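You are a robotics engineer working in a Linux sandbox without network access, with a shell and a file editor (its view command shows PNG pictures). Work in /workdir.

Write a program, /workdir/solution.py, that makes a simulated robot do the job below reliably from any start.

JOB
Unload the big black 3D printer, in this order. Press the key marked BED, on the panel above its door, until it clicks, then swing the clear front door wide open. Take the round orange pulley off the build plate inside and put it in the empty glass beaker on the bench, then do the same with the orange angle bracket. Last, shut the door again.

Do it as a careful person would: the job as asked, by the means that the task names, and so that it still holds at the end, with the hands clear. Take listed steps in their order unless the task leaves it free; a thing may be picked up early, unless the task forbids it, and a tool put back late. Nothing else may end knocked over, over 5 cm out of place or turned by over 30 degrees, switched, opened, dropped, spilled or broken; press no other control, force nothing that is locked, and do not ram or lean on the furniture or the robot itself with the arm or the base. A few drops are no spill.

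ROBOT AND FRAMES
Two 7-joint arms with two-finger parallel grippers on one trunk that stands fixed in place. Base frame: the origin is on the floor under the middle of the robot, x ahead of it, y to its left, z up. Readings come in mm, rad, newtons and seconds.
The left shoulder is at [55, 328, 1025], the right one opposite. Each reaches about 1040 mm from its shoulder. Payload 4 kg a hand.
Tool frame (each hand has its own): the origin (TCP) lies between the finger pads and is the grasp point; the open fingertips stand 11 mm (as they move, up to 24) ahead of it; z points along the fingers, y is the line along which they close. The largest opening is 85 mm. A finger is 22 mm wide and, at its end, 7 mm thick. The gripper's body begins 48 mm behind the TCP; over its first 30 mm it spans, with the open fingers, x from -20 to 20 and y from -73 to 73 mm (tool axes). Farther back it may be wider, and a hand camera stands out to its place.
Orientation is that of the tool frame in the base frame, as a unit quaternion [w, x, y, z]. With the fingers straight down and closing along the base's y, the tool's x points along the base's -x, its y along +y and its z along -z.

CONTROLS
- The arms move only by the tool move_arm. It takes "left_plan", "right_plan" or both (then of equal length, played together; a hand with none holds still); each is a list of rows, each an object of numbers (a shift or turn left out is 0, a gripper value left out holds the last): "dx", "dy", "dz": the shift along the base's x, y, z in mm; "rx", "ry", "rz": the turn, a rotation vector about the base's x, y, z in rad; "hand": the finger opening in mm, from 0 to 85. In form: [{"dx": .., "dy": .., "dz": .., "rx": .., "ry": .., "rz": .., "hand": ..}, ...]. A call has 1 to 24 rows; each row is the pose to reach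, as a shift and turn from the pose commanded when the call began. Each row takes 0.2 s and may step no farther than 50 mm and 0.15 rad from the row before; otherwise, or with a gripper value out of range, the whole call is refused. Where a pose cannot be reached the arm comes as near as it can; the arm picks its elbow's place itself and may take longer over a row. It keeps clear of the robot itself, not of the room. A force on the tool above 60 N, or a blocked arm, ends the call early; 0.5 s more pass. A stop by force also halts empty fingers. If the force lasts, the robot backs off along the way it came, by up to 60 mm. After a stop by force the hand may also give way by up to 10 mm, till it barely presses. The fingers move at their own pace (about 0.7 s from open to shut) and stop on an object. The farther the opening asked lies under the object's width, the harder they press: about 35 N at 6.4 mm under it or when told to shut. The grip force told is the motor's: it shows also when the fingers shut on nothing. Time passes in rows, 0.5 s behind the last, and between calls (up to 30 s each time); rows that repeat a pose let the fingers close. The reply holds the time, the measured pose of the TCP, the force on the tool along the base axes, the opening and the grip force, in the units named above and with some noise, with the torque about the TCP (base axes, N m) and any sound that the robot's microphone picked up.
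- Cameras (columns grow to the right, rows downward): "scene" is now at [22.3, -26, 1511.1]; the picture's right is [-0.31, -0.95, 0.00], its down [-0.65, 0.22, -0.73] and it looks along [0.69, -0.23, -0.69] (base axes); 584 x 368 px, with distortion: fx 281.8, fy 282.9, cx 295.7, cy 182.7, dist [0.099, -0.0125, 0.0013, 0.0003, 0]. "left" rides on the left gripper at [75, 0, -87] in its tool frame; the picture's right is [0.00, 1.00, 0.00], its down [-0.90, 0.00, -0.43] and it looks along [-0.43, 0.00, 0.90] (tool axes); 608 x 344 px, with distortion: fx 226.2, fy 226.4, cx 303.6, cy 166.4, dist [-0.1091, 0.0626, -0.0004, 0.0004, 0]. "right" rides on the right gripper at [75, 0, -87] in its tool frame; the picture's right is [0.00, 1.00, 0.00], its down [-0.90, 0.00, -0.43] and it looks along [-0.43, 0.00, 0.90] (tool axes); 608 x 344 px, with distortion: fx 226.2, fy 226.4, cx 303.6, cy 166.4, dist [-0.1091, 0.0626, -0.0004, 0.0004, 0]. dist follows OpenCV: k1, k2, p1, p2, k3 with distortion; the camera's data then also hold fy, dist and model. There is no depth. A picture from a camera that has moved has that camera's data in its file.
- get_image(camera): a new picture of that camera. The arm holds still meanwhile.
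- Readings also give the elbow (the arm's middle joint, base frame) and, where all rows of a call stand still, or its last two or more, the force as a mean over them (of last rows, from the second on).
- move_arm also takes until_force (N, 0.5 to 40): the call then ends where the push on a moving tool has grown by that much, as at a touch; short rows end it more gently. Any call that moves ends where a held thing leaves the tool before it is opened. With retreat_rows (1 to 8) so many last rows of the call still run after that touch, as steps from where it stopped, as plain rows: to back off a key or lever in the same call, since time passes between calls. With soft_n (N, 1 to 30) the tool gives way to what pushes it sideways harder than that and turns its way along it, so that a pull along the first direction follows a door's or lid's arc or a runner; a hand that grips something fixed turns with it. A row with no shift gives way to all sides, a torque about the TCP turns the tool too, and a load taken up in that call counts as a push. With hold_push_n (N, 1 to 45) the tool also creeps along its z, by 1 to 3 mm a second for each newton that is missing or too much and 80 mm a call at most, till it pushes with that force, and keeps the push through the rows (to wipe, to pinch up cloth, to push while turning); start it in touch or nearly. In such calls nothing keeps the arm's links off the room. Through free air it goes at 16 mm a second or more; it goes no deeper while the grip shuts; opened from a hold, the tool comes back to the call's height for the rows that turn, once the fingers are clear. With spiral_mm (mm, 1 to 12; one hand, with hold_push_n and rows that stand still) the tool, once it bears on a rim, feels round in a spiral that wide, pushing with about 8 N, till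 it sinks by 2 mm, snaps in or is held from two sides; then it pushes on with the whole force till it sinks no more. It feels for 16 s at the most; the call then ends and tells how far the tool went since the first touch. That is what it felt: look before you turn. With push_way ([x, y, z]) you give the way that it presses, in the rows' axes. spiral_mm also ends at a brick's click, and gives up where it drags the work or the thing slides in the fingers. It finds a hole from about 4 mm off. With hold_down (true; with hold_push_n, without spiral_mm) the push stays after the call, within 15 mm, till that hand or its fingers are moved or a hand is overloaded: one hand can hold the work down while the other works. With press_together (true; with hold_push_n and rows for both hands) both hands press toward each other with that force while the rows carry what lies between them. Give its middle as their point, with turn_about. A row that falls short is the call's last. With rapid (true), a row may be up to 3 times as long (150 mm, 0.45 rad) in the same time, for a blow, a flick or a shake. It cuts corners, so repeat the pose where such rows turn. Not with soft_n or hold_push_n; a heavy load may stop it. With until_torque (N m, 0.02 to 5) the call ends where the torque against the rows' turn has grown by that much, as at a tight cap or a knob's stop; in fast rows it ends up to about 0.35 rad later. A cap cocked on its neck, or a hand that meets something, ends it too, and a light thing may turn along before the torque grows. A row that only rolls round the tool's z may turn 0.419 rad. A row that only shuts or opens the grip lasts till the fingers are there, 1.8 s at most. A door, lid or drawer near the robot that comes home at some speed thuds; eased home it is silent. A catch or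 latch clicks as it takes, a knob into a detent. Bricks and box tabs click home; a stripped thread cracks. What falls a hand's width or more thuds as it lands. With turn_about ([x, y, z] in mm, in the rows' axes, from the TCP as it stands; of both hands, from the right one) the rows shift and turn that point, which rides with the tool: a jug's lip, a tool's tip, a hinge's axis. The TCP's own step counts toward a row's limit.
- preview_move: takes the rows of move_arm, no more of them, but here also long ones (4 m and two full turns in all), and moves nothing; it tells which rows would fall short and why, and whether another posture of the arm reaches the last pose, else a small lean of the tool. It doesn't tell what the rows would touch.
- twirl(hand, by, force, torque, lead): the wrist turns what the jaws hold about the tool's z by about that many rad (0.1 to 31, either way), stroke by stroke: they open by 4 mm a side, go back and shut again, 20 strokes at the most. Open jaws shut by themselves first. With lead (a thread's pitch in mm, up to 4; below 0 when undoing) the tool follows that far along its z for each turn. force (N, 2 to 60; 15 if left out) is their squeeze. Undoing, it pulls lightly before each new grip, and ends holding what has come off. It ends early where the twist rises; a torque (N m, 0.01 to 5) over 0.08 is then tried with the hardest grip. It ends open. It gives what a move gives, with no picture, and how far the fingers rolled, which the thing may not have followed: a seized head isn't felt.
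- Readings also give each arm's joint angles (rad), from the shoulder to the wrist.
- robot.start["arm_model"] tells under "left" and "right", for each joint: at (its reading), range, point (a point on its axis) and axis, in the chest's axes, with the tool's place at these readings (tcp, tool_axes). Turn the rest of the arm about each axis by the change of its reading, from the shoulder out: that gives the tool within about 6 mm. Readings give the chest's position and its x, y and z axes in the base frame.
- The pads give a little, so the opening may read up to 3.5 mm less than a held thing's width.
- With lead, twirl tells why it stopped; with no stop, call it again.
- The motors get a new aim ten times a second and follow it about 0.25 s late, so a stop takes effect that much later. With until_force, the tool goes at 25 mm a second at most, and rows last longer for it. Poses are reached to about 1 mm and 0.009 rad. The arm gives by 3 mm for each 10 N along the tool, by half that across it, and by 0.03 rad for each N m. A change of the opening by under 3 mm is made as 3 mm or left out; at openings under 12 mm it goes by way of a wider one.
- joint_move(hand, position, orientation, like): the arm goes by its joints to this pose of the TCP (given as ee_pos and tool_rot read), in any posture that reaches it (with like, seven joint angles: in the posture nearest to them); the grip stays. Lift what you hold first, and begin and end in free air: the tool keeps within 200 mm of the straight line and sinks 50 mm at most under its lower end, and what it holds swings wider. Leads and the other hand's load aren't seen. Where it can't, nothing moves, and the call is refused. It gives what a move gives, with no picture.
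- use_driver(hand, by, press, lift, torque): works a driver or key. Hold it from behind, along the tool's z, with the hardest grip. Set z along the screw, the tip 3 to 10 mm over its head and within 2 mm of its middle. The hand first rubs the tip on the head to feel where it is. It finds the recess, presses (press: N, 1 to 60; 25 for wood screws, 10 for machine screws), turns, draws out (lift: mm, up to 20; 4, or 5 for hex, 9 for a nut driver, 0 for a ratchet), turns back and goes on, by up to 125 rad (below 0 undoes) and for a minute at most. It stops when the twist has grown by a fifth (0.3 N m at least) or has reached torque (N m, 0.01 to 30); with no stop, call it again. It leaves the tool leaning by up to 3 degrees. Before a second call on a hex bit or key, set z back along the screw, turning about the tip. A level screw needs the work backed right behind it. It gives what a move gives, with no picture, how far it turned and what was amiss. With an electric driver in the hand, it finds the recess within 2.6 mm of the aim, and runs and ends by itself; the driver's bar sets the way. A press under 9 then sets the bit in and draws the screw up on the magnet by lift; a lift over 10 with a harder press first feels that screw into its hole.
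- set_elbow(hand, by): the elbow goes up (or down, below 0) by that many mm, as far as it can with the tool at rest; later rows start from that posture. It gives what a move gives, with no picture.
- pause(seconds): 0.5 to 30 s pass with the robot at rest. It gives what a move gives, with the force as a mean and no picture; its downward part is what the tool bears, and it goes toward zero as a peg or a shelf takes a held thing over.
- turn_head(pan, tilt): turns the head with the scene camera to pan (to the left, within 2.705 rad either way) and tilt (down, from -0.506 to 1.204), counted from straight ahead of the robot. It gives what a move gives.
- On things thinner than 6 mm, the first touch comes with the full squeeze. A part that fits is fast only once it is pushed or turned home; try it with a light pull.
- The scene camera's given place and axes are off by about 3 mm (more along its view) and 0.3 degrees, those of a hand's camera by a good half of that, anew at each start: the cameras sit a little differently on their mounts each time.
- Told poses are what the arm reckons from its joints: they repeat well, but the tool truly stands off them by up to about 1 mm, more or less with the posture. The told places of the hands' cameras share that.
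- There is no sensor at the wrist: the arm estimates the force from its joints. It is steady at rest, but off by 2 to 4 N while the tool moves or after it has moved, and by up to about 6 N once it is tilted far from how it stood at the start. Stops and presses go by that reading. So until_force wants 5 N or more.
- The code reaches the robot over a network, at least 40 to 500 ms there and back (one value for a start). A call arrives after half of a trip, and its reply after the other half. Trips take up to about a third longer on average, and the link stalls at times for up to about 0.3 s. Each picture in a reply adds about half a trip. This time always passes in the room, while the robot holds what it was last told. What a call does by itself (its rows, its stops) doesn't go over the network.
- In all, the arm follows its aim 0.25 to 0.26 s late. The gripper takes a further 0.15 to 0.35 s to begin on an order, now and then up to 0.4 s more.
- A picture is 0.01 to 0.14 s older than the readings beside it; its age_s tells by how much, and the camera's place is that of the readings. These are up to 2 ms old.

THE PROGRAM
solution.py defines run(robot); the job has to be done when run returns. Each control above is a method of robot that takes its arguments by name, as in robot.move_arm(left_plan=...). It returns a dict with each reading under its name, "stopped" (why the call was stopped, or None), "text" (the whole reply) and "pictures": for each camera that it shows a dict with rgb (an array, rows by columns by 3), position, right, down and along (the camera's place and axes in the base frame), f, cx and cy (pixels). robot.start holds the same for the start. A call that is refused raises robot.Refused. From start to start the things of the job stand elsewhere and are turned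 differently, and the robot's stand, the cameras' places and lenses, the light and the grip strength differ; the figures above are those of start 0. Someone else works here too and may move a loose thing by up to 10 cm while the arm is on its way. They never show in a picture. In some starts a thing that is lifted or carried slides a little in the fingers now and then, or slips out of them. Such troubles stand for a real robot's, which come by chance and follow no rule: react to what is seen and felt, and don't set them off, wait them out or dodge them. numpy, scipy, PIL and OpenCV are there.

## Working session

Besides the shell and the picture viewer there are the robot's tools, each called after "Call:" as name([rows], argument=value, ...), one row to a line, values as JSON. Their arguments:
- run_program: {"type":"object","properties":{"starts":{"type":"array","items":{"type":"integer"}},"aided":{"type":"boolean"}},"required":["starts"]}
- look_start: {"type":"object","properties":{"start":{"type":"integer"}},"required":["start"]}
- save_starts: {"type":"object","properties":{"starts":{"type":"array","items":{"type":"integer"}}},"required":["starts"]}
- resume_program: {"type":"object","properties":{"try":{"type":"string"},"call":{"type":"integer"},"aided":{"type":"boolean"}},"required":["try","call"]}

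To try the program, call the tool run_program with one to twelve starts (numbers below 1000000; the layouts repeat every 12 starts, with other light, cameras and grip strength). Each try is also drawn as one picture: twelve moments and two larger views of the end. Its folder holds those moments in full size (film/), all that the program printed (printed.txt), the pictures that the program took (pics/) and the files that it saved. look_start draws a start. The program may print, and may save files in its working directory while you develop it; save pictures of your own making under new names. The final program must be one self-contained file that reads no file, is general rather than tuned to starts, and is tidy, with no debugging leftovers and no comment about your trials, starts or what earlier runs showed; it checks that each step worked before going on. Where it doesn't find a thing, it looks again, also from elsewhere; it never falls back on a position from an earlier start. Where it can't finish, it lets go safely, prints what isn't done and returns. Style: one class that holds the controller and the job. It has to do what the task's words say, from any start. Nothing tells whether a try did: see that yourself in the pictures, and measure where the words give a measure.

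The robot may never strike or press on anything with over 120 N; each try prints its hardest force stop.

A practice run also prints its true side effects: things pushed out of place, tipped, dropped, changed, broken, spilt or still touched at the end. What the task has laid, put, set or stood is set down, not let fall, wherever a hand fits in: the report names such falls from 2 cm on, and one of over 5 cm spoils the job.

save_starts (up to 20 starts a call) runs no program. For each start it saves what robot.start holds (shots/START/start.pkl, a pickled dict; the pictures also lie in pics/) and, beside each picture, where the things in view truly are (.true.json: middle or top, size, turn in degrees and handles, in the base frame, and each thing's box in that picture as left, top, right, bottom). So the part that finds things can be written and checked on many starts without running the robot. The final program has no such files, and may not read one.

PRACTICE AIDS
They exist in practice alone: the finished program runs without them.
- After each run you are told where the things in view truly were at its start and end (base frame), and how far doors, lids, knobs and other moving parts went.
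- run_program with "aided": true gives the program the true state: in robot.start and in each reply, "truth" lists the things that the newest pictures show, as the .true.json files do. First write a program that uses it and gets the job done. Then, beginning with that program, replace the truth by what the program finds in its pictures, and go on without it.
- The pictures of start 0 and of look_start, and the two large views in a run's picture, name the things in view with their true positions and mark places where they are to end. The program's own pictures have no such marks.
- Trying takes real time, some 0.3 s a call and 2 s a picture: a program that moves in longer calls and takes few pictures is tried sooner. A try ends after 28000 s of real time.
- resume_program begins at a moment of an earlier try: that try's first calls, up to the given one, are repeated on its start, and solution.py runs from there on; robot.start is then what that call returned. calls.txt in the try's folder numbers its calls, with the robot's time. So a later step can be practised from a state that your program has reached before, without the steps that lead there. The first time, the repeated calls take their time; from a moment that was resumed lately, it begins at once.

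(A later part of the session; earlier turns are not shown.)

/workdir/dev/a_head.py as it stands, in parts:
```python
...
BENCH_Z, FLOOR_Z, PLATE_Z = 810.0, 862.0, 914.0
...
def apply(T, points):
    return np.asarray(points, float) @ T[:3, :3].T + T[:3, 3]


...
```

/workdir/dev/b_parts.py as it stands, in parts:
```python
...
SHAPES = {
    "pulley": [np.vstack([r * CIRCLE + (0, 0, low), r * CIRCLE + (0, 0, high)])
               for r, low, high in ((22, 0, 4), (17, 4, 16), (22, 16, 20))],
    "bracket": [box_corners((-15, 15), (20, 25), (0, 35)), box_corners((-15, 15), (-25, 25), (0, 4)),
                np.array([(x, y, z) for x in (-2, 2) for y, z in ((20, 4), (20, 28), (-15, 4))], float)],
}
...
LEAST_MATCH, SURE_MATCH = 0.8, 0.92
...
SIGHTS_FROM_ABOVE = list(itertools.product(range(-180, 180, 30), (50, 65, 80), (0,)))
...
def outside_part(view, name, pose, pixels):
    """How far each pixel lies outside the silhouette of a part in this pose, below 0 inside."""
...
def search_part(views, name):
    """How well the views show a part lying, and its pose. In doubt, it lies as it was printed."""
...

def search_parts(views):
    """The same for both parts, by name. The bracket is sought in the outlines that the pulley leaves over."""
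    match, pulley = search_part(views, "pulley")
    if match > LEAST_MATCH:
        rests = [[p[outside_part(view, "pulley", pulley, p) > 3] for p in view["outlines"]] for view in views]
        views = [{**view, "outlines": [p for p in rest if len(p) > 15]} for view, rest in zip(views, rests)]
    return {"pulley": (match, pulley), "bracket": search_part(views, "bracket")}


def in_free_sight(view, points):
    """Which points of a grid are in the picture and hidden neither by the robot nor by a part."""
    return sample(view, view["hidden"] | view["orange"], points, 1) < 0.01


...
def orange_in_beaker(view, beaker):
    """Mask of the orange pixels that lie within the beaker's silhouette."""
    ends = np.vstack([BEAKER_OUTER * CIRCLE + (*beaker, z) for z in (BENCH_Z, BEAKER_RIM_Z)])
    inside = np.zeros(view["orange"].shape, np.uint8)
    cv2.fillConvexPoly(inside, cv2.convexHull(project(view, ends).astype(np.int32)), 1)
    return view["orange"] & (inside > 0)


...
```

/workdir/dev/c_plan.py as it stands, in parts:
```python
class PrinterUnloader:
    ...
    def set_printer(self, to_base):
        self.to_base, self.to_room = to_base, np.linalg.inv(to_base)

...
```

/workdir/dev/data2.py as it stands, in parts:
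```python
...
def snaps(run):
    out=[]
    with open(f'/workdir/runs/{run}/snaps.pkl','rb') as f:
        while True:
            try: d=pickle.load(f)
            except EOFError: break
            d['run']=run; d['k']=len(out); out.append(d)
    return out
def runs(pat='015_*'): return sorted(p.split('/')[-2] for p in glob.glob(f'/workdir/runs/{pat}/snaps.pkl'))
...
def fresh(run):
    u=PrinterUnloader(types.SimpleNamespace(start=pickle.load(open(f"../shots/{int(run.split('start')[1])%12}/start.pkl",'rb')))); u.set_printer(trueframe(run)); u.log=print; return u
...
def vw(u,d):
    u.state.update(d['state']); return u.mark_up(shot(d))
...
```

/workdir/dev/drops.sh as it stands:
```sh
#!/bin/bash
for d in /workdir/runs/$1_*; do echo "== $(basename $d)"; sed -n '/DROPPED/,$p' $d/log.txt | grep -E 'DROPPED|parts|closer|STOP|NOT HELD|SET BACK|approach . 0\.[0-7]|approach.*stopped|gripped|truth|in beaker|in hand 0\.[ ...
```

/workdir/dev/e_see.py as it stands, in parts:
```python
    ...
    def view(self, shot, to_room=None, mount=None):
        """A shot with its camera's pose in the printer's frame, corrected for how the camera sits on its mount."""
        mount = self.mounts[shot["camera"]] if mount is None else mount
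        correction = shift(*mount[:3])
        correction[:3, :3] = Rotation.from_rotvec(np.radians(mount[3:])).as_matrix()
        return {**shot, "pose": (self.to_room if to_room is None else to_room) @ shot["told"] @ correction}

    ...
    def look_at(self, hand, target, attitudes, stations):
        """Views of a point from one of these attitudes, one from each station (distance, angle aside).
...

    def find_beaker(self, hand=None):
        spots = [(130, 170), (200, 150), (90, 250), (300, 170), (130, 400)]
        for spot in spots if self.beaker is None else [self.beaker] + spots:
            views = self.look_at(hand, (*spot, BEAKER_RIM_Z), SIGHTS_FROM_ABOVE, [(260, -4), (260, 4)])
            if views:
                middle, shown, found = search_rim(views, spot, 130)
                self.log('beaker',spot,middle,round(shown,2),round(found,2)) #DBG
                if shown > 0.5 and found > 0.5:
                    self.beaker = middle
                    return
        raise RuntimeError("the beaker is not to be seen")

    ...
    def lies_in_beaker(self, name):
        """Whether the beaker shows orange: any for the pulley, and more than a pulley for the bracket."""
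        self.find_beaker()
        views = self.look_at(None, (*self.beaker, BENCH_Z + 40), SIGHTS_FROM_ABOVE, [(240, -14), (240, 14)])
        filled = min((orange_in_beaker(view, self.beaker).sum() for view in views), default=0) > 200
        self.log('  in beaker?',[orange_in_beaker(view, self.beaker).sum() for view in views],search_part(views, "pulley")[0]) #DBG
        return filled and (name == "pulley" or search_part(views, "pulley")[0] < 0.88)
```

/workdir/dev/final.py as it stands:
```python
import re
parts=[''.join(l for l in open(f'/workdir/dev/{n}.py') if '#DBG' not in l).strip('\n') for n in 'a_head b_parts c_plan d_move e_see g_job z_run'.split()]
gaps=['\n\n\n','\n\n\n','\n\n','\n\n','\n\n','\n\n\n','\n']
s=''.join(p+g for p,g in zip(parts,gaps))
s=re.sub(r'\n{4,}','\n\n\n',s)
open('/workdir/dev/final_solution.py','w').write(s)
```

```bash
cd /workdir/dev; mkdir -p v50; cp a_head.py b_parts.py c_plan.py d_move.py e_see.py g_job.py x_dbg.py v50/
cat > r5.py <<'EOF'
exec(open('data2.py').read())
def setup(u,d):
    u.set_printer(d['to_base']); u.mounts=d['mounts']; u.door=d['door']; u.beaker=d['beaker']; return vw(u,d)
def new_parts(views):
    found = {name: search_part(views, name) for name in SHAPES}
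    worse, better = sorted(found, key=lambda name: found[name][0])
    match, pose = found[better]
    if match > LEAST_MATCH:
        rests = [[p[outside_part(view, better, pose, p) > 3] for p in view["outlines"]] for view in views]
        views = [{**view, "outlines": [p for p in rest if len(p) > 15]} for view, rest in zip(views, rests)]
        found[worse] = search_part(views, worse)
    return found
def fmt(u,d,r):
    o=[]
    for n,(m,p) in r.items():
        t=d['known'].get('printed '+n) if 'printed '+n in d['seen'] else None
        e='' if p is None or t is None or m<0.7 else '(%.0f)'%np.linalg.norm(apply(p,(0,0,10 if n=='pulley' else 17.5))-apply(u.to_room,t['centre']))
        o.append('%s%.0f%s'%(n[0],100*m,e))
    return ' '.join(o)
for run in runs(sys.argv[1]):
    S=snaps(run); u=fresh(run); F=[d for d in S if 'find_part' in d['tag']]; out=[]
    for a,b in zip(F[::2],F[1::2]):
        V=[setup(u,a),setup(u,b)]
        t0=time.process_time(); A=fmt(u,b,search_parts(V)); t1=time.process_time(); B=fmt(u,b,new_parts(V)); t2=time.process_time()
        out.append((A if A==B else A+' => '+B)+' %.0f/%.0fs'%(t1-t0,t2-t1))
    print(run[-3:],' | '.join(out),flush=True)
EOF
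export OMP_NUM_THREADS=1 OPENBLAS_NUM_THREADS=1; (timeout 550 python3 r5.py '050_*' > m1.txt 2>&1 &) ; timeout 550 python3 r5.py '049_*' > m2.txt 2>&1; sleep 20; cat m1.txt m2.txt | cut -c1-400
```

```text
132 p100(2) b100(3) 1/1s | p66 b100(3) => p0 b100(3) 1/1s | p67 b98(2) => p0 b98(2) 1/1s
133 p100(2) b98(3) 1/1s | p96(8) b98(2) 1/1s | p61 b98(2) => p0 b98(2) 1/1s | p83(386) b96(2) => p18 b96(1) 2/2s
134 p100(1) b99(1) 1/1s | p100(1) b99(2) 1/1s | p97(4) b98(2) 1/1s | p59 b97(3) => p0 b97(3) 1/1s | p57 b90(5) => p0 b90(5) 2/2s | p57 b86(6) => p56 b86(6) 2/3s
135 p100(1) b94(2) 2/5s | p63 b99(3) => p0 b99(3) 1/1s | p71(404) b88(8) => p32 b88(8) 3/3s | p72(403) b85(8) => p35 b85(8) 2/2s
138 p100(3) b97(4) 1/1s | p64 b98(2) => p0 b98(2) 1/1s | p60 b99(1) => p0 b99(1) 1/1s | p82(1403) b0 => p0 b100(3) 0/1s | p64 b99(2) => p0 b99(2) 1/1s | p0 b0 0/0s | p0 b0 0/0s
139 p99(3) b98(4) 1/1s | p64 b100(4) => p0 b100(4) 1/1s | p61 b99(3) => p0 b99(3) 1/1s | p87(380) b96(6) => p0 b95(3) 2/2s | p64 b99(4) => p0 b99(4) 1/1s | p98(5) b0 1/2s | p98(4) b0 1/2s | p60 b99(3) => p0 b99(3) 1/1s | p0 b0 0/0s | p0 b0 0/0s | p0 b0 0/0s | p70 b67 3/4s | p71(23) b68 2/2s
141 p100(2) b98(3) 1/1s | p95(7) b99(2) 2/3s | p62 b98(4) => p0 b98(4) 1/1s | p0 b0 0/0s | p0 b0 0/0s | p0 b0 0/0s | p100(4) b21 1/3s | p99(5) b0 0/2s
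142 p98(4) b97(4) 1/1s | p99(6) b95(4) 2/5s | p58 b96(3) => p0 b96(3) 1/1s | p64 b97(1) => p0 b97(1) 1/1s | p80(395) b0 => p0 b96(3) 0/1s | p59 b95(3) => p0 b95(3) 1/1s | p89(5) b0 1/2s | p97(4) b0 1/2s
143 p100(2) b97(3) 1/1s | p62 b98(2) => p0 b98(2) 1/1s | p65 b99(2) => p0 b99(2) 1/1s | p78(3441) b99(2) => p0 b99(2) 1/1s | p64 b99(3) => p0 b99(3) 1/1s | p0 b0 0/0s | p0 b0 0/0s
145 p99(2) b96(2) 1/1s | p93(15) b93(2) 3/4s | p62 b96(2) => p0 b96(2) 1/1s | p16 b83(24) 2/2s | p77(349) b99(1) => p43 b99(1) 1/1s
144 p100(3) b100(3) 1/1s | p99(4) b100(4) 1/1s | p63 b100(3) => p0 b100(3) 1/1s | p65 b98(3) => p0 b98(3) 1/1s
145 p100(2) b98(3) 1/1s | p96(8) b97(3) 1/1s | p96(8) b93(3) 2/5s | p96(8) b95(3) 2/6s | p96(8) b95(2) 2/6s | p96(8) b97(2) 1/1s | p96(8) b95(3) 1/2s | p96(8) b97(4) 1/1s
146 p100(1) b97(2) 1/1s | p98(1) b99(2) 1/1s | p65 b98(2) => p0 b98(2) 1/1s | p0 b0 0/0s | p0 b0 0/0s | p0 b0 0/0s | p99(4) b0 1/2s | p99(5) b0 1/2s
147 p100(2) b100(3) 1/1s | p62 b99(3) => p0 b99(3) 1/1s | p67 b100(2) => p0 b100(2) 1/1s | p82(71) b49 => p0 b92(7) 1/2s | p0 b0 0/0s | p88(71) b75(43) => p0 b98(5) 1/1s | p90(5) b100(1) 2/3s
150 p100(2) b98(1) 1/1s | p98(4) b96(2) 1/1s | p63 b97(1) => p0 b97(1) 1/1s | p0 b0 0/0s | p0 b0 0/0s | p0 b0 0/0s | p99(4) b27 1/3s | p100(4) b0 0/2s
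151 p100(3) b99(4) 1/1s | p95(7) b98(1) 1/1s | p97(7) b98(1) 1/1s | p95(7) b98(1) 1/1s | p96(7) b98(1) 1/1s | p96(7) b98(1) 1/1s | p60 b98(1) => p0 b98(1) 1/1s | p59 b97(1) => p0 b97(1) 1/1s
153 p100(2) b99(3) 1/1s | p100(3) b99(3) 1/1s | p99(4) b99(3) 1/1s | p66 b99(3) => p0 b99(3) 1/1s | p58 b99(2) => p0 b99(2) 1/1s
154 p100(2) b97(2) 1/1s | p100(1) b98(1) 1/1s | p95(2) b98(1) 1/2s | p56 b98(1) => p0 b98(1) 1/1s | p0 b0 0/0s | p0 b0 0/0s | p0 b0 0/0s | p98(4) b42 1/3s | p99(5) b0 0/2s
155 p100(2) b99(2) 1/1s | p61 b99(2) => p0 b99(2) 1/1s | p35 b55 4/4s | p0 b0 0/0s | p71(344) b99(2) => p0 b99(2) 1/1s | p85(350) b84(5) => p9 b93(1) 4/5s | p83(341) b97(2) => p0 b97(1) 1/1s
```

```bash
cd /workdir/dev; python3 - <<'EOF'
import re
s=open('b_parts.py').read()
old=s[s.index('def search_parts(views):'):s.index('def in_free_sight')]
new='''def search_parts(views):
    """The same for both parts, by name. The less certain one is sought in the outlines that the other leaves over."""
    found = {name: search_part(views, name) for name in SHAPES}
    worse, better = sorted(found, key=lambda name: found[name][0])
    match, pose = found[better]
    if match > LEAST_MATCH:
        rests = [[p[outside_part(view, better, pose, p) > 3] for p in view["outlines"]] for view in views]
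        views = [{**view, "outlines": [p for p in rest if len(p) > 15]} for view, rest in zip(views, rests)]
        found[worse] = search_part(views, worse)
    return found


'''
open('b_parts.py','w').write(s.replace(old,new))
s=open('e_see.py').read()
s=s.replace('''    def find_beaker(self, hand=None):
        spots''','''    def find_beaker(self, hand=None):
        """Finds the beaker, first where it last stood. Gives the views that show it."""
        spots''')
s=s.replace('''                    self.beaker = middle
                    return
''','''                    self.beaker = middle
                    return views
''')
s=s.replace('''        self.find_beaker()
        views = self.look_at(None, (*self.beaker, BENCH_Z + 40), SIGHTS_FROM_ABOVE, [(240, -14), (240, 14)])
        filled = min((orange_in_beaker(view, self.beaker).sum() for view in views), default=0) > 200
''','''        views = self.find_beaker()
        views = self.look_at(None, (*self.beaker, BENCH_Z + 40), SIGHTS_FROM_ABOVE, [(240, -14), (240, 14)]) or views
        filled = min(orange_in_beaker(view, self.beaker).sum() for view in views) > 200
''')
open('e_see.py','w').write(s)
EOF
cat > r6.py <<'EOF'
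exec(open('data2.py').read())
def setup(u,d):
    u.set_printer(d['to_base']); u.mounts=d['mounts']; u.door=d['door']; u.beaker=d['beaker']; return vw(u,d)
for run in runs(sys.argv[1]):
    S=snaps(run); u=fresh(run); F=[d for d in S if 'lies_in_beaker' in d['tag']]; out=[]
    for a,b in zip(F[::2],F[1::2]):
        V=[setup(u,a),setup(u,b)]
        out.append('%s %s p%.2f'%('FB' if 'find_beaker' in a['tag'] else 'L',[orange_in_beaker(v,u.beaker).sum() for v in V],search_part(V,'pulley')[0]))
    if out: print(run,out)
EOF
python3 r6.py '05*' | sed 's/np.int64//g'; python3 r6.py '049*'| sed 's/np.int64//g'; ./drops.sh 050 30 | sed -n '/start139/,/start141/p'
```

```text
050_start138 ['FB [(0), (0)] p0.00']
050_start139 ['FB [(407), (460)] p0.97', 'L [(723), (1008)] p0.94', 'FB [(1446), (1584)] p0.74', 'L [(2734), (2862)] p0.38']
050_start141 ['FB [(807), (806)] p1.00']
050_start142 ['FB [(374), (362)] p0.94']
050_start143 ['FB [(0), (0)] p0.00']
049_start146 ['FB [(441), (462)] p0.99', 'L [(833), (1148)] p0.96']
049_start150 ['FB [(758), (761)] p0.99']
049_start154 ['FB [(827), (777)] p0.98']
== 050_start139
[257.9] DROPPED pulley I 1.00 left P[ 85.9 142.3 956.3] gap 0.0
[277.3] parts pulley (170, -188, 914.0) 0.64 (([ 146.52, -228.75, 914. ]), ([0., 0., 1.]), 'err [ 52.4 -363.8 88. ] tilt 90/0')
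[283.3] parts pulley (190, -188, 914.0) 0.61 (([ 144.7 , -229.69, 914. ]), ([0., 0., 1.]), 'err [ 50.6 -364.7 88. ] tilt 90/0')
[289.1] parts pulley (40, -188, 862.0) 0.87 (([ 122.36, -227.7 , 936. ]), ([-1., 0., 0.]), 'err [ 38.1 -364.1 100. ] tilt 90/90')
[298.7] closer 2 0.64 (([ 133.76, -234.82, 936. ]), ([-1., 0., 0.]), 'err [ 33.7 -361.8 100. ] tilt 90/90')
[316.0] parts pulley (130, 150, 810.0) 0.98 (([104.05, 142.32, 832. ]), ([-1., 0., 0.]), 'err [ 2.1 1.1 -4. ] tilt 90/90')
[324.0] parts pulley (110, 260, 810.0) 0.98 (([ 88.12, 128.57, 832. ]), ([-1., 0., 0.]), 'err [ 1.9 -0.3 -4. ] tilt 90/90')
[343.7] in beaker? [np.int64(723), np.int64(1008)] 0.9362422461787171
[357.1] parts bracket (170, -188, 914.0) 0.99 (([ 140.36, -233.55, 914. ]), ([0., 0., 1.]), 'err [ 3.3 -0.6 0.5] tilt 0/0')
[377.3] gripped left P[ 114.1 -211.2 951.1] gap 4.7
[414.5] DROPPED bracket I 1.00 left P[ 72.8 149.4 995.3] gap 0.0
[433.1] parts bracket (170, -188, 914.0) 0.0 
[439.0] parts bracket (190, -188, 914.0) 0.0 
[444.3] parts bracket (40, -188, 862.0) 0.0 
[458.7] parts bracket (130, 150, 810.0) 0.67 (([ 98.88, 143.97, 810. ]), ([0., 0., 1.]), 'err [ 5.8 1. -80.5] tilt 29/0')
[469.8] parts bracket (110, 260, 810.0) 0.68 (([107.5 , 120.98, 810. ]), ([0., 0., 1.]), 'err [ 14.4 -22. -80.5] tilt 29/0')
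[496.6] in beaker? [np.int64(2734), np.int64(2862)] 0.37514192981235006
== 050_start141
```

```bash
cd /workdir/dev; sed -i "s/^DROP=.*/DROP=None/" x_dbg.py; python3 final.py && cp final_solution.py ../solution.py && cd .. && python3 -m py_compile solution.py && grep -nE 'DBG|self\.log|LAST|sabotage|self\.show|self\.info|fitq|self\.keep|self\.tell|perr|terr|berr|open\(' solution.py; awk 'length>120{print FILENAME": "FNR}' solution.py; wc -l solution.py; grep -c '^class ' solution.py; python3 -m pyflakes solution.py 2>&1 | head; python3 - <<'EOF'
import ast,re,collections
s=open('/workdir/solution.py').read()
t=ast.parse(s)
names=set()
for n in ast.walk(t):
    if isinstance(n,ast.FunctionDef): names.add(n.name)
for n in t.body:
    if isinstance(n,ast.Assign):
        for x in ast.walk(n.targets[0]):
            if isinstance(x,ast.Name): names.add(x.id)
print([n for n in names if len(re.findall(r'\b'+n+r'\b',s))<2])
EOF
cp solution.py dev/sol_051.py
```

```text
1437 solution.py
1
python3.13: No module named pyflakes
['__init__', 'run']
```

Call:
run_program(starts=[168,169,170,171,172,173,174,175,176,177,178,179], aided=false)

```text
start 168: the program ran to its end; ended at 448 s after 225 calls; force stops 0; side effects: none; picture: runs/051_start168/film.png
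truly, at the start (base frame, mm): printer bed key middle [529.0, -367.0, 1213.0], slid to -0.0 (shut 0.0, open 2.0); printer door middle [535.0, -395.0, 1013.0], turned to 0.0 degrees (shut 0.0, open 115.0); printed pulley middle [670.0, -350.0, 924.0], turned -90.0 degrees; lab beaker middle [633.0, -57.0, 857.0], turned 9.0 degrees; printed bracket middle [670.0, -440.0, 931.0], turned -90.0 degrees; printer heat key middle [529.0, -344.0, 1213.0], slid to -0.0 (shut 0.0, open 2.0); printer model key middle [529.0, -321.0, 1213.0], slid to -0.0 (shut 0.0, open 2.0); lamp pouch middle [556.0, 448.0, 823.0], turned -48.0 degrees; fan pouch middle [620.0, 329.0, 836.0], turned -60.0 degrees; dial pouch middle [620.0, 310.0, 822.0], turned -52.0 degrees; beeper pouch middle [616.0, 403.0, 822.0], turned -30.0 degrees; build plate middle [719.0, -394.0, 918.0], turned -90.0 degrees; light sensor pouch middle [599.0, 530.0, 822.0], turned -119.0 degrees; push switch pouch middle [662.0, 448.0, 824.0], turned -34.0 degrees; display hand middle [663.0, 82.0, 983.0], turned -90.0 degrees
truly, at the end (base frame, mm): printer bed key middle [529.0, -367.0, 1213.0], slid to -0.0 (shut 0.0, open 2.0); printer door middle [535.0, -395.0, 1013.0], turned to 0.0 degrees (shut 0.0, open 115.0); lab beaker middle [633.0, -58.0, 857.0], turned 9.0 degrees; printed bracket middle [635.0, -60.0, 851.0], turned -150.0 degrees
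truly, parts that move: printer bed key slides from 0 (shut) to 2 (open) mm: -0 at the start, -0 to 1.7 on the way, -0 at the end; printer door turns from 0 (shut) to 115 (open) degrees: 0 at the start, 0 to 110.4 on the way, 0 at the end; printer heat key slides from 0 (shut) to 2 (open) mm: -0 at the start, -0 to -0 on the way, -0 at the end; printer model key slides from 0 (shut) to 2 (open) mm: -0 at the start, -0 to -0 on the way, -0 at the end; printer lid turns from 0 (shut) to 100 (open) degrees: -0 at the start, -0 to -0 on the way, -0 at the end; printer gantry slides from -80 (shut) to 120 (open) mm: 120 at the start, 120 to 120 on the way, 120 at the end; printer start key slides from 0 (shut) to 2 (open) mm: -0 at the start, -0 to -0 on the way, -0 at the end; printer stop key slides from 0 (shut) to 2 (open) mm: -0 at the start, -0 to -0 on the way, -0 at the end

start 169: the program ran to its end; ended at 420 s after 204 calls; force stops 0; side effects: none; picture: runs/051_start169/film.png
truly, at the start (base frame, mm): printer bed key middle [729.0, -17.0, 1213.0], slid to -0.0 (shut 0.0, open 2.0); printer door middle [735.0, -45.0, 1013.0], turned to 0.0 degrees (shut 0.0, open 115.0); printed pulley middle [870.0, 0.0, 924.0], turned -90.0 degrees; lab beaker middle [845.0, 284.0, 857.0], turned -85.0 degrees; printed bracket middle [870.0, -90.0, 931.0], turned -90.0 degrees; laminated sign middle [747.0, -560.0, 1144.0], turned -90.0 degrees; printer stop key middle [729.0, -79.0, 1213.0], slid to -0.0 (shut 0.0, open 2.0)
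truly, at the end (base frame, mm): printer bed key middle [729.0, -17.0, 1213.0], slid to -0.0 (shut 0.0, open 2.0); printer door middle [735.0, -45.0, 1013.0], turned to -0.0 degrees (shut 0.0, open 115.0); lab beaker middle [845.0, 284.0, 857.0], turned -85.0 degrees; printed bracket middle [847.0, 284.0, 875.0], turned 152.0 degrees
truly, parts that move: printer bed key slides from 0 (shut) to 2 (open) mm: -0 at the start, -0 to 1.7 on the way, -0 at the end; printer door turns from 0 (shut) to 115 (open) degrees: 0 at the start, 0 to 110 on the way, -0 at the end; printer stop key slides from 0 (shut) to 2 (open) mm: -0 at the start, -0 to -0 on the way, -0 at the end; printer model key slides from 0 (shut) to 2 (open) mm: -0 at the start, -0 to -0 on the way, -0 at the end; printer heat key slides from 0 (shut) to 2 (open) mm: -0 at the start, -0 to -0 on the way, -0 at the end; printer start key slides from 0 (shut) to 2 (open) mm: -0 at the start, -0 to -0 on the way, -0 at the end; printer lid turns from 0 (shut) to 100 (open) degrees: -0 at the start, -0 to -0 on the way, -0 at the end; printer gantry slides from -80 (shut) to 120 (open) mm: 120 at the start, 120 to 120 on the way, 120 at the end

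start 170: the program ran to its end; ended at 492 s after 248 calls; force stops 0; side effects: none; picture: runs/051_start170/film.png
truly, at the start (base frame, mm): printer bed key middle [679.0, -67.0, 1213.0], slid to -0.0 (shut 0.0, open 2.0); printer door middle [685.0, -95.0, 1013.0], turned to 0.0 degrees (shut 0.0, open 115.0); printed pulley middle [820.0, -50.0, 924.0], turned -90.0 degrees; lab beaker middle [779.0, 232.0, 857.0], turned -92.0 degrees; printed bracket middle [820.0, -140.0, 931.0], turned -90.0 degrees; printer stop key middle [679.0, -129.0, 1213.0], slid to -0.0 (shut 0.0, open 2.0); printer start key middle [679.0, -105.0, 1213.0], slid to -0.0 (shut 0.0, open 2.0); laminated sign middle [697.0, -610.0, 1144.0], turned -90.0 degrees; printer heat key middle [679.0, -44.0, 1213.0], slid to -0.0 (shut 0.0, open 2.0); printer model key middle [679.0, -21.0, 1213.0], slid to -0.0 (shut 0.0, open 2.0)
truly, at the end (base frame, mm): printer bed key middle [679.0, -67.0, 1213.0], slid to -0.0 (shut 0.0, open 2.0); printer door middle [685.0, -95.0, 1013.0], turned to -0.0 degrees (shut 0.0, open 115.0); lab beaker middle [779.0, 232.0, 857.0], turned -93.0 degrees; printed bracket middle [779.0, 228.0, 851.0], turned -171.0 degrees
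truly, parts that move: printer bed key slides from 0 (shut) to 2 (open) mm: -0 at the start, -0 to 1.6 on the way, -0 at the end; printer door turns from 0 (shut) to 115 (open) degrees: 0 at the start, 0 to 110.1 on the way, -0 at the end; printer stop key slides from 0 (shut) to 2 (open) mm: -0 at the start, -0 to -0 on the way, -0 at the end; printer start key slides from 0 (shut) to 2 (open) mm: -0 at the start, -0 to -0 on the way, -0 at the end; printer heat key slides from 0 (shut) to 2 (open) mm: -0 at the start, -0 to -0 on the way, -0 at the end; printer model key slides from 0 (shut) to 2 (open) mm: -0 at the start, -0 to -0 on the way, -0 at the end; printer lid turns from 0 (shut) to 100 (open) degrees: -0 at the start, -0 to -0 on the way, -0 at the end; printer gantry slides from -80 (shut) to 120 (open) mm: 120 at the start, 120 to 120 on the way, 120 at the end

start 171: the program ran to its end; ended at 533 s after 253 calls; force stops 0; side effects: none; picture: runs/051_start171/film.png
truly, at the start (base frame, mm): printer bed key middle [629.0, -17.0, 1213.0], slid to -0.0 (shut 0.0, open 2.0); printer door middle [635.0, -45.0, 1013.0], turned to 0.0 degrees (shut 0.0, open 115.0); printed pulley middle [770.0, 0.0, 924.0], turned -90.0 degrees; lab beaker middle [752.0, 300.0, 857.0], turned -171.0 degrees; printed bracket middle [770.0, -90.0, 931.0], turned -90.0 degrees; laminated sign middle [647.0, -560.0, 1144.0], turned -90.0 degrees; printer stop key middle [629.0, -79.0, 1213.0], slid to -0.0 (shut 0.0, open 2.0); printer start key middle [629.0, -55.0, 1213.0], slid to -0.0 (shut 0.0, open 2.0); card linkage middle [673.0, -529.0, 1271.0], turned -90.0 degrees; printer model key middle [629.0, 29.0, 1213.0], slid to -0.0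 (shut 0.0, open 2.0); printer heat key middle [629.0, 6.0, 1213.0], slid to -0.0 (shut 0.0, open 2.0); display hand lead middle [670.0, 340.0, 805.0]
truly, at the end (base frame, mm): printer bed key middle [629.0, -17.0, 1213.0], slid to -0.0 (shut 0.0, open 2.0); printer door middle [635.0, -45.0, 1013.0], turned to 0.0 degrees (shut 0.0, open 115.0); lab beaker middle [752.0, 300.0, 857.0], turned -171.0 degrees; printed bracket middle [751.0, 300.0, 851.0], turned -142.0 degrees
truly, parts that move: printer bed key slides from 0 (shut) to 2 (open) mm: -0 at the start, -0 to 1.8 on the way, -0 at the end; printer door turns from 0 (shut) to 115 (open) degrees: 0 at the start, 0 to 110.4 on the way, 0 at the end; printer stop key slides from 0 (shut) to 2 (open) mm: -0 at the start, -0 to -0 on the way, -0 at the end; printer start key slides from 0 (shut) to 2 (open) mm: -0 at the start, -0 to -0 on the way, -0 at the end; printer model key slides from 0 (shut) to 2 (open) mm: -0 at the start, -0 to -0 on the way, -0 at the end; printer heat key slides from 0 (shut) to 2 (open) mm: -0 at the start, -0 to -0 on the way, -0 at the end; print head slides from -120 (shut) to 120 (open) mm: 120 at the start, 120 to 120 on the way, 120 at the end; printer lid turns from 0 (shut) to 100 (open) degrees: -0 at the start, -0 to -0 on the way, -0 at the end

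start 172: the program ran to its end; ended at 527 s after 274 calls; force stops 0; side effects: none; picture: runs/051_start172/film.png
truly, at the start (base frame, mm): printer bed key middle [629.0, -17.0, 1213.0], slid to -0.0 (shut 0.0, open 2.0); printer door middle [635.0, -45.0, 1013.0], turned to 0.0 degrees (shut 0.0, open 115.0); printed pulley middle [770.0, 0.0, 924.0], turned -90.0 degrees; lab beaker middle [736.0, 292.0, 857.0], turned -89.0 degrees; printed bracket middle [770.0, -90.0, 931.0], turned -90.0 degrees; laminated sign middle [647.0, -560.0, 1144.0], turned -90.0 degrees; printer stop key middle [629.0, -79.0, 1213.0], slid to -0.0 (shut 0.0, open 2.0); printer start key middle [629.0, -55.0, 1213.0], slid to -0.0 (shut 0.0, open 2.0); card linkage middle [673.0, -529.0, 1271.0], turned -90.0 degrees; printer model key middle [629.0, 29.0, 1213.0], slid to -0.0 (shut 0.0, open 2.0); printer heat key middle [629.0, 6.0, 1213.0], slid to -0.0 (shut 0.0, open 2.0); display hand lead middle [670.0, 340.0, 805.0]
truly, at the end (base frame, mm): printer bed key middle [629.0, -17.0, 1213.0], slid to -0.0 (shut 0.0, open 2.0); printer door middle [635.0, -45.0, 1013.0], turned to 0.0 degrees (shut 0.0, open 115.0); lab beaker middle [735.0, 292.0, 857.0], turned -89.0 degrees; printed bracket middle [737.0, 292.0, 851.0], turned -118.0 degrees
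truly, parts that move: printer bed key slides from 0 (shut) to 2 (open) mm: -0 at the start, -0 to 1.6 on the way, -0 at the end; printer door turns from 0 (shut) to 115 (open) degrees: 0 at the start, 0 to 110.3 on the way, 0 at the end; printer stop key slides from 0 (shut) to 2 (open) mm: -0 at the start, -0 to -0 on the way, -0 at the end; printer start key slides from 0 (shut) to 2 (open) mm: -0 at the start, -0 to -0 on the way, -0 at the end; printer model key slides from 0 (shut) to 2 (open) mm: -0 at the start, -0 to -0 on the way, -0 at the end; printer heat key slides from 0 (shut) to 2 (open) mm: -0 at the start, -0 to -0 on the way, -0 at the end; printer lid turns from 0 (shut) to 100 (open) degrees: -0 at the start, -0 to -0 on the way, -0 at the end; printer gantry slides from -80 (shut) to 120 (open) mm: 120 at the start, 120 to 120 on the way, 120 at the end

start 173: the program ran to its end; ended at 512 s after 278 calls; force stops 0; side effects: none; picture: runs/051_start173/film.png
truly, at the start (base frame, mm): printer bed key middle [679.0, -67.0, 1213.0], slid to -0.0 (shut 0.0, open 2.0); printer door middle [685.0, -95.0, 1013.0], turned to 0.0 degrees (shut 0.0, open 115.0); printed pulley middle [820.0, -50.0, 924.0], turned -90.0 degrees; lab beaker middle [800.0, 247.0, 857.0], turned -173.0 degrees; printed bracket middle [820.0, -140.0, 931.0], turned -90.0 degrees; printer stop key middle [679.0, -129.0, 1213.0], slid to -0.0 (shut 0.0, open 2.0); printer start key middle [679.0, -105.0, 1213.0], slid to -0.0 (shut 0.0, open 2.0); laminated sign middle [697.0, -610.0, 1144.0], turned -90.0 degrees; printer heat key middle [679.0, -44.0, 1213.0], slid to -0.0 (shut 0.0, open 2.0); printer model key middle [679.0, -21.0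, 1213.0], slid to -0.0 (shut 0.0, open 2.0)
truly, at the end (base frame, mm): printer bed key middle [679.0, -67.0, 1213.0], slid to -0.0 (shut 0.0, open 2.0); printer door middle [685.0, -95.0, 1013.0], turned to 0.0 degrees (shut 0.0, open 115.0); lab beaker middle [800.0, 247.0, 857.0], turned -173.0 degrees; printed bracket middle [800.0, 248.0, 851.0], turned -173.0 degrees
truly, parts that move: printer bed key slides from 0 (shut) to 2 (open) mm: -0 at the start, -0 to 2 on the way, -0 at the end; printer door turns from 0 (shut) to 115 (open) degrees: 0 at the start, 0 to 110.3 on the way, 0 at the end; printer stop key slides from 0 (shut) to 2 (open) mm: -0 at the start, -0 to -0 on the way, -0 at the end; printer start key slides from 0 (shut) to 2 (open) mm: -0 at the start, -0 to -0 on the way, -0 at the end; printer heat key slides from 0 (shut) to 2 (open) mm: -0 at the start, -0 to -0 on the way, -0 at the end; printer model key slides from 0 (shut) to 2 (open) mm: -0 at the start, -0 to -0 on the way, -0 at the end; printer lid turns from 0 (shut) to 100 (open) degrees: -0 at the start, -0 to -0 on the way, -0 at the end; printer gantry slides from -80 (shut) to 120 (open) mm: 120 at the start, 120 to 120 on the way, 120 at the end

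start 174: the program ran to its end; ended at 537 s after 282 calls; force stops 0; side effects: none; picture: runs/051_start174/film.png
truly, at the start (base frame, mm): printer bed key middle [633.0, 44.0, 1213.0], slid to -0.0 (shut 0.0, open 2.0); printer door middle [658.0, 28.0, 1013.0], turned to 0.0 degrees (shut 0.0, open 115.0); printed pulley middle [721.0, 156.0, 924.0], turned -45.0 degrees; lab beaker middle [497.0, 333.0, 857.0], turned 34.0 degrees; printed bracket middle [785.0, 92.0, 931.0], turned -45.0 degrees; display hand middle [411.0, 456.0, 983.0], turned -45.0 degrees; display hand lead middle [410.0, 326.0, 805.0]; printer model key middle [601.0, 76.0, 1213.0], slid to -0.0 (shut 0.0, open 2.0); tied lead hank middle [544.0, 453.0, 824.0], turned 15.0 degrees; printer heat key middle [617.0, 60.0, 1213.0], slid to -0.0 (shut 0.0, open 2.0); light string reel middle [332.0, 576.0, 831.0], turned -45.0 degrees; dial pouch middle [219.0, 586.0, 822.0], turned -7.0 degrees; fan pouch middle [206.0, 600.0, 836.0], turned -15.0 degrees; printer start key middle [660.0, 17.0, 1213.0], slid to -0.0 (shut 0.0, open 2.0); tied lead hank middle [553.0, 588.0, 824.0], turned -45.0 degrees
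truly, at the end (base frame, mm): printer bed key middle [633.0, 44.0, 1213.0], slid to -0.0 (shut 0.0, open 2.0); printer door middle [658.0, 28.0, 1013.0], turned to -0.0 degrees (shut 0.0, open 115.0); lab beaker middle [497.0, 333.0, 857.0], turned 34.0 degrees; lamp pouch middle [76.0, 639.0, 823.0], turned -3.0 degrees; light sensor pouch middle [49.0, 728.0, 822.0], turned -74.0 degrees
truly, parts that move: printer bed key slides from 0 (shut) to 2 (open) mm: -0 at the start, -0 to 2 on the way, -0 at the end; printer door turns from 0 (shut) to 115 (open) degrees: 0 at the start, 0 to 110.4 on the way, -0 at the end; printer model key slides from 0 (shut) to 2 (open) mm: -0 at the start, -0 to -0 on the way, -0 at the end; printer heat key slides from 0 (shut) to 2 (open) mm: -0 at the start, -0 to -0 on the way, -0 at the end; printer start key slides from 0 (shut) to 2 (open) mm: -0 at the start, -0 to -0 on the way, -0 at the end; printer stop key slides from 0 (shut) to 2 (open) mm: -0 at the start, -0 to -0 on the way, -0 at the end; printer lid turns from 0 (shut) to 100 (open) degrees: -0 at the start, -0 to -0 on the way, -0 at the end; printer gantry slides from -80 (shut) to 120 (open) mm: 120 at the start, 120 to 120 on the way, 120 at the end

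start 175: the program ran to its end; ended at 469 s after 250 calls; force stops 0; side effects: none; picture: runs/051_start175/film.png
truly, at the start (base frame, mm): printer bed key middle [579.0, -67.0, 1213.0], slid to -0.0 (shut 0.0, open 2.0); printer door middle [585.0, -95.0, 1013.0], turned to 0.0 degrees (shut 0.0, open 115.0); printed pulley middle [720.0, -50.0, 924.0], turned -90.0 degrees; lab beaker middle [674.0, 233.0, 857.0], turned 82.0 degrees; printed bracket middle [720.0, -140.0, 931.0], turned -90.0 degrees; printer stop key middle [579.0, -129.0, 1213.0], slid to -0.0 (shut 0.0, open 2.0); printer start key middle [579.0, -105.0, 1213.0], slid to -0.0 (shut 0.0, open 2.0); laminated sign middle [597.0, -610.0, 1144.0], turned -90.0 degrees; printer heat key middle [579.0, -44.0, 1213.0], slid to -0.0 (shut 0.0, open 2.0); printer model key middle [579.0, -21.0, 1213.0], slid to -0.0 (shut 0.0, open 2.0); display hand middle [713.0, 382.0, 983.0], turned -90.0 degrees; display hand lead middle [620.0, 290.0, 805.0]; front linkage arm middle [621.0, -667.0, 1269.0], turned to -0.0 degrees (shut -90.0, open 90.0)
truly, at the end (base frame, mm): printer bed key middle [579.0, -67.0, 1213.0], slid to -0.0 (shut 0.0, open 2.0); printer door middle [585.0, -95.0, 1013.0], turned to -0.0 degrees (shut 0.0, open 115.0); lab beaker middle [673.0, 233.0, 857.0], turned 82.0 degrees; printed bracket middle [674.0, 233.0, 851.0], turned 150.0 degrees
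truly, parts that move: printer bed key slides from 0 (shut) to 2 (open) mm: -0 at the start, -0 to 1.6 on the way, -0 at the end; printer door turns from 0 (shut) to 115 (open) degrees: 0 at the start, 0 to 110.2 on the way, -0 at the end; printer stop key slides from 0 (shut) to 2 (open) mm: -0 at the start, -0 to -0 on the way, -0 at the end; printer start key slides from 0 (shut) to 2 (open) mm: -0 at the start, -0 to -0 on the way, -0 at the end; printer heat key slides from 0 (shut) to 2 (open) mm: -0 at the start, -0 to -0 on the way, -0 at the end; printer model key slides from 0 (shut) to 2 (open) mm: -0 at the start, -0 to -0 on the way, -0 at the end; front linkage arm turns from -90 (shut) to 90 (open) degrees: -0 at the start, -0 to -0 on the way, -0 at the end; rear linkage arm turns from -90 (shut) to 90 (open) degrees: 0 at the start, 0 to 0 on the way, 0 at the end

start 176: the program ran to its end; ended at 535 s after 267 calls; force stops 0; side effects: none; picture: runs/051_start176/film.png
truly, at the start (base frame, mm): printer bed key middle [629.0, -17.0, 1213.0], slid to -0.0 (shut 0.0, open 2.0); printer door middle [635.0, -45.0, 1013.0], turned to 0.0 degrees (shut 0.0, open 115.0); printed pulley middle [770.0, 0.0, 924.0], turned -90.0 degrees; lab beaker middle [725.0, 287.0, 857.0], turned 172.0 degrees; printed bracket middle [770.0, -90.0, 931.0], turned -90.0 degrees; laminated sign middle [647.0, -560.0, 1144.0], turned -90.0 degrees; printer stop key middle [629.0, -79.0, 1213.0], slid to -0.0 (shut 0.0, open 2.0); printer start key middle [629.0, -55.0, 1213.0], slid to -0.0 (shut 0.0, open 2.0); card linkage middle [673.0, -529.0, 1271.0], turned -90.0 degrees; printer model key middle [629.0, 29.0, 1213.0], slid to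 -0.0 (shut 0.0, open 2.0); printer heat key middle [629.0, 6.0, 1213.0], slid to -0.0 (shut 0.0, open 2.0); display hand lead middle [670.0, 340.0, 805.0]
truly, at the end (base frame, mm): printer bed key middle [629.0, -17.0, 1213.0], slid to -0.0 (shut 0.0, open 2.0); printer door middle [635.0, -45.0, 1013.0], turned to 0.0 degrees (shut 0.0, open 115.0); lab beaker middle [725.0, 287.0, 857.0], turned 172.0 degrees; printed bracket middle [723.0, 287.0, 851.0], turned 165.0 degrees
truly, parts that move: printer bed key slides from 0 (shut) to 2 (open) mm: -0 at the start, -0 to 1.6 on the way, -0 at the end; printer door turns from 0 (shut) to 115 (open) degrees: 0 at the start, 0 to 110.4 on the way, 0 at the end; printer stop key slides from 0 (shut) to 2 (open) mm: -0 at the start, -0 to -0 on the way, -0 at the end; printer start key slides from 0 (shut) to 2 (open) mm: -0 at the start, -0 to -0 on the way, -0 at the end; printer model key slides from 0 (shut) to 2 (open) mm: -0 at the start, -0 to -0 on the way, -0 at the end; printer heat key slides from 0 (shut) to 2 (open) mm: -0 at the start, -0 to -0 on the way, -0 at the end; printer lid turns from 0 (shut) to 100 (open) degrees: -0 at the start, -0 to -0 on the way, -0 at the end; printer gantry slides from -80 (shut) to 120 (open) mm: 120 at the start, 120 to 120 on the way, 120 at the end

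start 177: the program ran to its end; ended at 500 s after 253 calls; force stops 0; side effects: none; picture: runs/051_start177/film.png
truly, at the start (base frame, mm): printer bed key middle [598.0, 150.0, 1213.0], slid to -0.0 (shut 0.0, open 2.0); printer door middle [623.0, 134.0, 1013.0], turned to 0.0 degrees (shut 0.0, open 115.0); printed pulley middle [686.0, 262.0, 924.0], turned -45.0 degrees; lab beaker middle [465.0, 457.0, 857.0], turned -39.0 degrees; printed bracket middle [750.0, 198.0, 931.0], turned -45.0 degrees; printer model key middle [566.0, 182.0, 1213.0], slid to -0.0 (shut 0.0, open 2.0); printer heat key middle [582.0, 166.0, 1213.0], slid to -0.0 (shut 0.0, open 2.0); display hand middle [375.0, 562.0, 983.0], turned -45.0 degrees; display hand lead middle [375.0, 432.0, 805.0]; printer start key middle [625.0, 123.0, 1213.0], slid to -0.0 (shut 0.0, open 2.0); printer stop key middle [642.0, 106.0, 1213.0], slid to -0.0 (shut 0.0, open 2.0); tied lead hank middle [509.0, 559.0, 824.0], turned 15.0 degrees; build plate middle [751.0, 265.0, 918.0], turned -45.0 degrees
truly, at the end (base frame, mm): printer bed key middle [598.0, 150.0, 1213.0], slid to -0.0 (shut 0.0, open 2.0); printer door middle [623.0, 134.0, 1013.0], turned to -0.0 degrees (shut 0.0, open 115.0); printed pulley middle [476.0, 460.0, 836.0], turned -69.0 degrees; lab beaker middle [465.0, 458.0, 857.0], turned -39.0 degrees; printed bracket middle [464.0, 457.0, 875.0], turned -102.0 degrees; fan pouch middle [171.0, 706.0, 836.0], turned -15.0 degrees; lamp pouch middle [41.0, 745.0, 823.0], turned -3.0 degrees; dial pouch middle [184.0, 693.0, 822.0], turned -7.0 degrees; push switch pouch middle [116.0, 820.0, 824.0], turned 11.0 degrees; light sensor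 pouch middle [14.0, 834.0, 822.0], turned -74.0 degrees; timer pouch middle [233.0, 819.0, 836.0], turned -3.0 degrees; light string reel middle [297.0, 682.0, 831.0], turned -45.0 degrees; display hand middle [375.0, 562.0, 983.0], turned -45.0 degrees; servo pouch middle [225.0, 833.0, 822.0], turned -15.0 degrees; motor pack box middle [134.0, 978.0, 880.0], turned -6.0 degrees
truly, parts that move: printer bed key slides from 0 (shut) to 2 (open) mm: -0 at the start, -0 to 2 on the way, -0 at the end; printer door turns from 0 (shut) to 115 (open) degrees: 0 at the start, 0 to 110.1 on the way, -0 at the end; printer model key slides from 0 (shut) to 2 (open) mm: -0 at the start, -0 to -0 on the way, -0 at the end; printer heat key slides from 0 (shut) to 2 (open) mm: -0 at the start, -0 to -0 on the way, -0 at the end; printer start key slides from 0 (shut) to 2 (open) mm: -0 at the start, -0 to -0 on the way, -0 at the end; printer stop key slides from 0 (shut) to 2 (open) mm: -0 at the start, -0 to -0 on the way, -0 at the end; printer lid turns from 0 (shut) to 100 (open) degrees: -0 at the start, -0 to -0 on the way, -0 at the end; printer gantry slides from -80 (shut) to 120 (open) mm: 120 at the start, 120 to 120 on the way, 120 at the end

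start 178: the program ran to its end; ended at 490 s after 248 calls; force stops 0; side effects: none; picture: runs/051_start178/film.png
truly, at the start (base frame, mm): printer bed key middle [598.0, 79.0, 1213.0], slid to -0.0 (shut 0.0, open 2.0); printer door middle [623.0, 64.0, 1013.0], turned to 0.0 degrees (shut 0.0, open 115.0); printed pulley middle [686.0, 191.0, 924.0], turned -45.0 degrees; lab beaker middle [463.0, 375.0, 857.0], turned 81.0 degrees; printed bracket middle [750.0, 127.0, 931.0], turned -45.0 degrees; display hand middle [375.0, 492.0, 983.0], turned -45.0 degrees; printer model key middle [566.0, 112.0, 1213.0], slid to -0.0 (shut 0.0, open 2.0); small usb plug middle [334.0, 449.0, 832.0], turned -45.0 degrees; display hand lead middle [375.0, 361.0, 805.0]; printer heat key middle [582.0, 95.0, 1213.0], slid to -0.0 (shut 0.0, open 2.0); tied lead hank middle [509.0, 488.0, 824.0], turned 15.0 degrees; printer start key middle [625.0, 52.0, 1213.0], slid to -0.0 (shut 0.0, open 2.0); printer stop key middle [642.0, 35.0, 1213.0], slid to -0.0 (shut 0.0, open 2.0); light string reel middle [297.0, 611.0, 831.0], turned -45.0 degrees; tied lead hank middle [518.0, 624.0, 824.0], turned -45.0 degrees
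truly, at the end (base frame, mm): printer bed key middle [598.0, 79.0, 1213.0], slid to -0.0 (shut 0.0, open 2.0); printer door middle [623.0, 64.0, 1013.0], turned to 0.0 degrees (shut 0.0, open 115.0); lab beaker middle [463.0, 375.0, 857.0], turned 82.0 degrees; printed bracket middle [465.0, 377.0, 851.0], turned -140.0 degrees; lamp pouch middle [41.0, 675.0, 823.0], turned -3.0 degrees; light sensor pouch middle [14.0, 763.0, 822.0], turned -74.0 degrees; beeper pouch middle [116.0, 685.0, 822.0], turned 15.0 degrees; push switch pouch middle [116.0, 750.0, 824.0], turned 11.0 degrees; fan pouch middle [171.0, 636.0, 836.0], turned -15.0 degrees; dial pouch middle [184.0, 622.0, 822.0], turned -7.0 degrees; motor pack box middle [134.0, 907.0, 880.0], turned -6.0 degrees; timer pouch middle [233.0, 748.0, 836.0], turned -3.0 degrees; tilt sensor pouch middle [130.0, 866.0, 822.0], turned 3.0 degrees; servo pouch middle [225.0, 762.0, 822.0], turned -15.0 degrees
truly, parts that move: printer bed key slides from 0 (shut) to 2 (open) mm: -0 at the start, -0 to 1.7 on the way, -0 at the end; printer door turns from 0 (shut) to 115 (open) degrees: 0 at the start, 0 to 110.2 on the way, 0 at the end; printer model key slides from 0 (shut) to 2 (open) mm: -0 at the start, -0 to -0 on the way, -0 at the end; printer heat key slides from 0 (shut) to 2 (open) mm: -0 at the start, -0 to -0 on the way, -0 at the end; printer start key slides from 0 (shut) to 2 (open) mm: -0 at the start, -0 to -0 on the way, -0 at the end; printer stop key slides from 0 (shut) to 2 (open) mm: -0 at the start, -0 to -0 on the way, -0 at the end; printer lid turns from 0 (shut) to 100 (open) degrees: -0 at the start, -0 to -0 on the way, -0 at the end; front linkage arm turns from -90 (shut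) to 90 (open) degrees: -0 at the start, -0 to -0 on the way, -0 at the end

start 179: the program ran to its end; ended at 460 s after 257 calls; force stops 0; side effects: none; picture: runs/051_start179/film.png
truly, at the start (base frame, mm): printer bed key middle [527.0, 150.0, 1213.0], slid to -0.0 (shut 0.0, open 2.0); printer door middle [552.0, 134.0, 1013.0], turned to 0.0 degrees (shut 0.0, open 115.0); printed pulley middle [615.0, 262.0, 924.0], turned -45.0 degrees; lab beaker middle [400.0, 445.0, 857.0], turned 62.0 degrees; printed bracket middle [679.0, 198.0, 931.0], turned -45.0 degrees; display hand middle [305.0, 562.0, 983.0], turned -45.0 degrees; printer model key middle [495.0, 182.0, 1213.0], slid to -0.0 (shut 0.0, open 2.0); display hand light button middle [351.0, 523.0, 827.0], slid to -0.0 (shut 0.0, open 2.0); printer heat key middle [511.0, 166.0, 1213.0], slid to -0.0 (shut 0.0, open 2.0); display hand lead middle [304.0, 432.0, 805.0]; tied lead hank middle [438.0, 559.0, 824.0], turned 15.0 degrees; printer start key middle [554.0, 123.0, 1213.0], slid to -0.0 (shut 0.0, open 2.0); light string reel middle [226.0, 682.0, 831.0], turned -45.0 degrees; printer stop key middle [571.0, 106.0, 1213.0], slid to -0.0 (shut 0.0, open 2.0); tied lead hank middle [447.0, 694.0, 824.0], turned -45.0 degrees; build plate middle [681.0, 265.0, 918.0], turned -45.0 degrees
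truly, at the end (base frame, mm): printer bed key middle [527.0, 150.0, 1213.0], slid to -0.0 (shut 0.0, open 2.0); printer door middle [552.0, 134.0, 1013.0], turned to 0.0 degrees (shut 0.0, open 115.0); lab beaker middle [400.0, 445.0, 857.0], turned 62.0 degrees; printed bracket middle [403.0, 451.0, 874.0], turned 149.0 degrees; fan pouch middle [100.0, 706.0, 836.0], turned -15.0 degrees; dial pouch middle [113.0, 693.0, 822.0], turned -7.0 degrees; display hand middle [305.0, 562.0, 983.0], turned -45.0 degrees; beeper pouch middle [45.0, 756.0, 822.0], turned 15.0 degrees; light string reel middle [226.0, 682.0, 831.0], turned -45.0 degrees; lamp pouch middle [-30.0, 745.0, 823.0], turned -3.0 degrees; timer pouch middle [162.0, 819.0, 836.0], turned -3.0 degrees; push switch pouch middle [46.0, 820.0, 824.0], turned 11.0 degrees; servo pouch middle [155.0, 833.0, 822.0], turned -15.0 degrees; light sensor pouch middle [-57.0, 834.0, 822.0], turned -74.0 degrees; tied lead hank middle [324.0, 808.0, 829.0], turned -15.0 degrees; tilt sensor pouch middle [60.0, 937.0, 822.0], turned 3.0 degrees
truly, parts that move: printer bed key slides from 0 (shut) to 2 (open) mm: -0 at the start, -0 to 1.7 on the way, -0 at the end; printer door turns from 0 (shut) to 115 (open) degrees: 0 at the start, 0 to 110.4 on the way, 0 at the end; printer model key slides from 0 (shut) to 2 (open) mm: -0 at the start, -0 to -0 on the way, -0 at the end; display hand light button slides from 0 (shut) to 2 (open) mm: -0 at the start, -0 to -0 on the way, -0 at the end; printer heat key slides from 0 (shut) to 2 (open) mm: -0 at the start, -0 to -0 on the way, -0 at the end; printer start key slides from 0 (shut) to 2 (open) mm: -0 at the start, -0 to -0 on the way, -0 at the end; printer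 stop key slides from 0 (shut) to 2 (open) mm: -0 at the start, -0 to -0 on the way, -0 at the end; printer gantry slides from -80 (shut) to 120 (open) mm: 120 at the start, 120 to 120 on the way, 120 at the end
```

```bash
cd /workdir/runs; for d in 051_*; do echo "$d: printed=[$(cat $d/printed.txt | head -c 200)] pics=$(ls $d/pics/*.png | wc -l)"; done; ls 051_start174/pics | tail -8; ls 051_start174 051_start174/film; cat 051_start174/pics/$(ls 051_start174/pics | grep json | tail -1) | head -c 700
```

```text
051_start168: printed=[] pics=32
051_start169: printed=[] pics=32
051_start170: printed=[] pics=35
051_start171: printed=[] pics=35
051_start172: printed=[] pics=35
051_start173: printed=[] pics=40
051_start174: printed=[] pics=35
051_start175: printed=[] pics=32
051_start176: printed=[] pics=32
051_start177: printed=[] pics=32
051_start178: printed=[] pics=32
051_start179: printed=[] pics=39
244_right.json
244_right.png
248_right.json
248_right.png
251_right.json
251_right.png
253_right.json
253_right.png
051_start174:
calls.txt
film
film.png
pics
printed.txt
solution.py

051_start174/film:
00_0s.png
01_22s.png
02_50s.png
03_79s.png
04_102s.png
05_131s.png
06_165s.png
07_207s.png
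08_267s.png
09_353s.png
10_439s.png
11_537s.png
{"position": [429.8, 216.7, 1097.6], "right": [-0.2955, -0.6868, -0.6642], "down": [-0.8895, 0.4515, -0.0711], "along": [0.3487, 0.5697, -0.7442], "f": 226.2, "cx": 303.6, "cy": 166.4, "fy": 226.4, "dist": [-0.1091, 0.0626, -0.0004, 0.0004, 0], "model": "radial", "age_s": 0.037}
```

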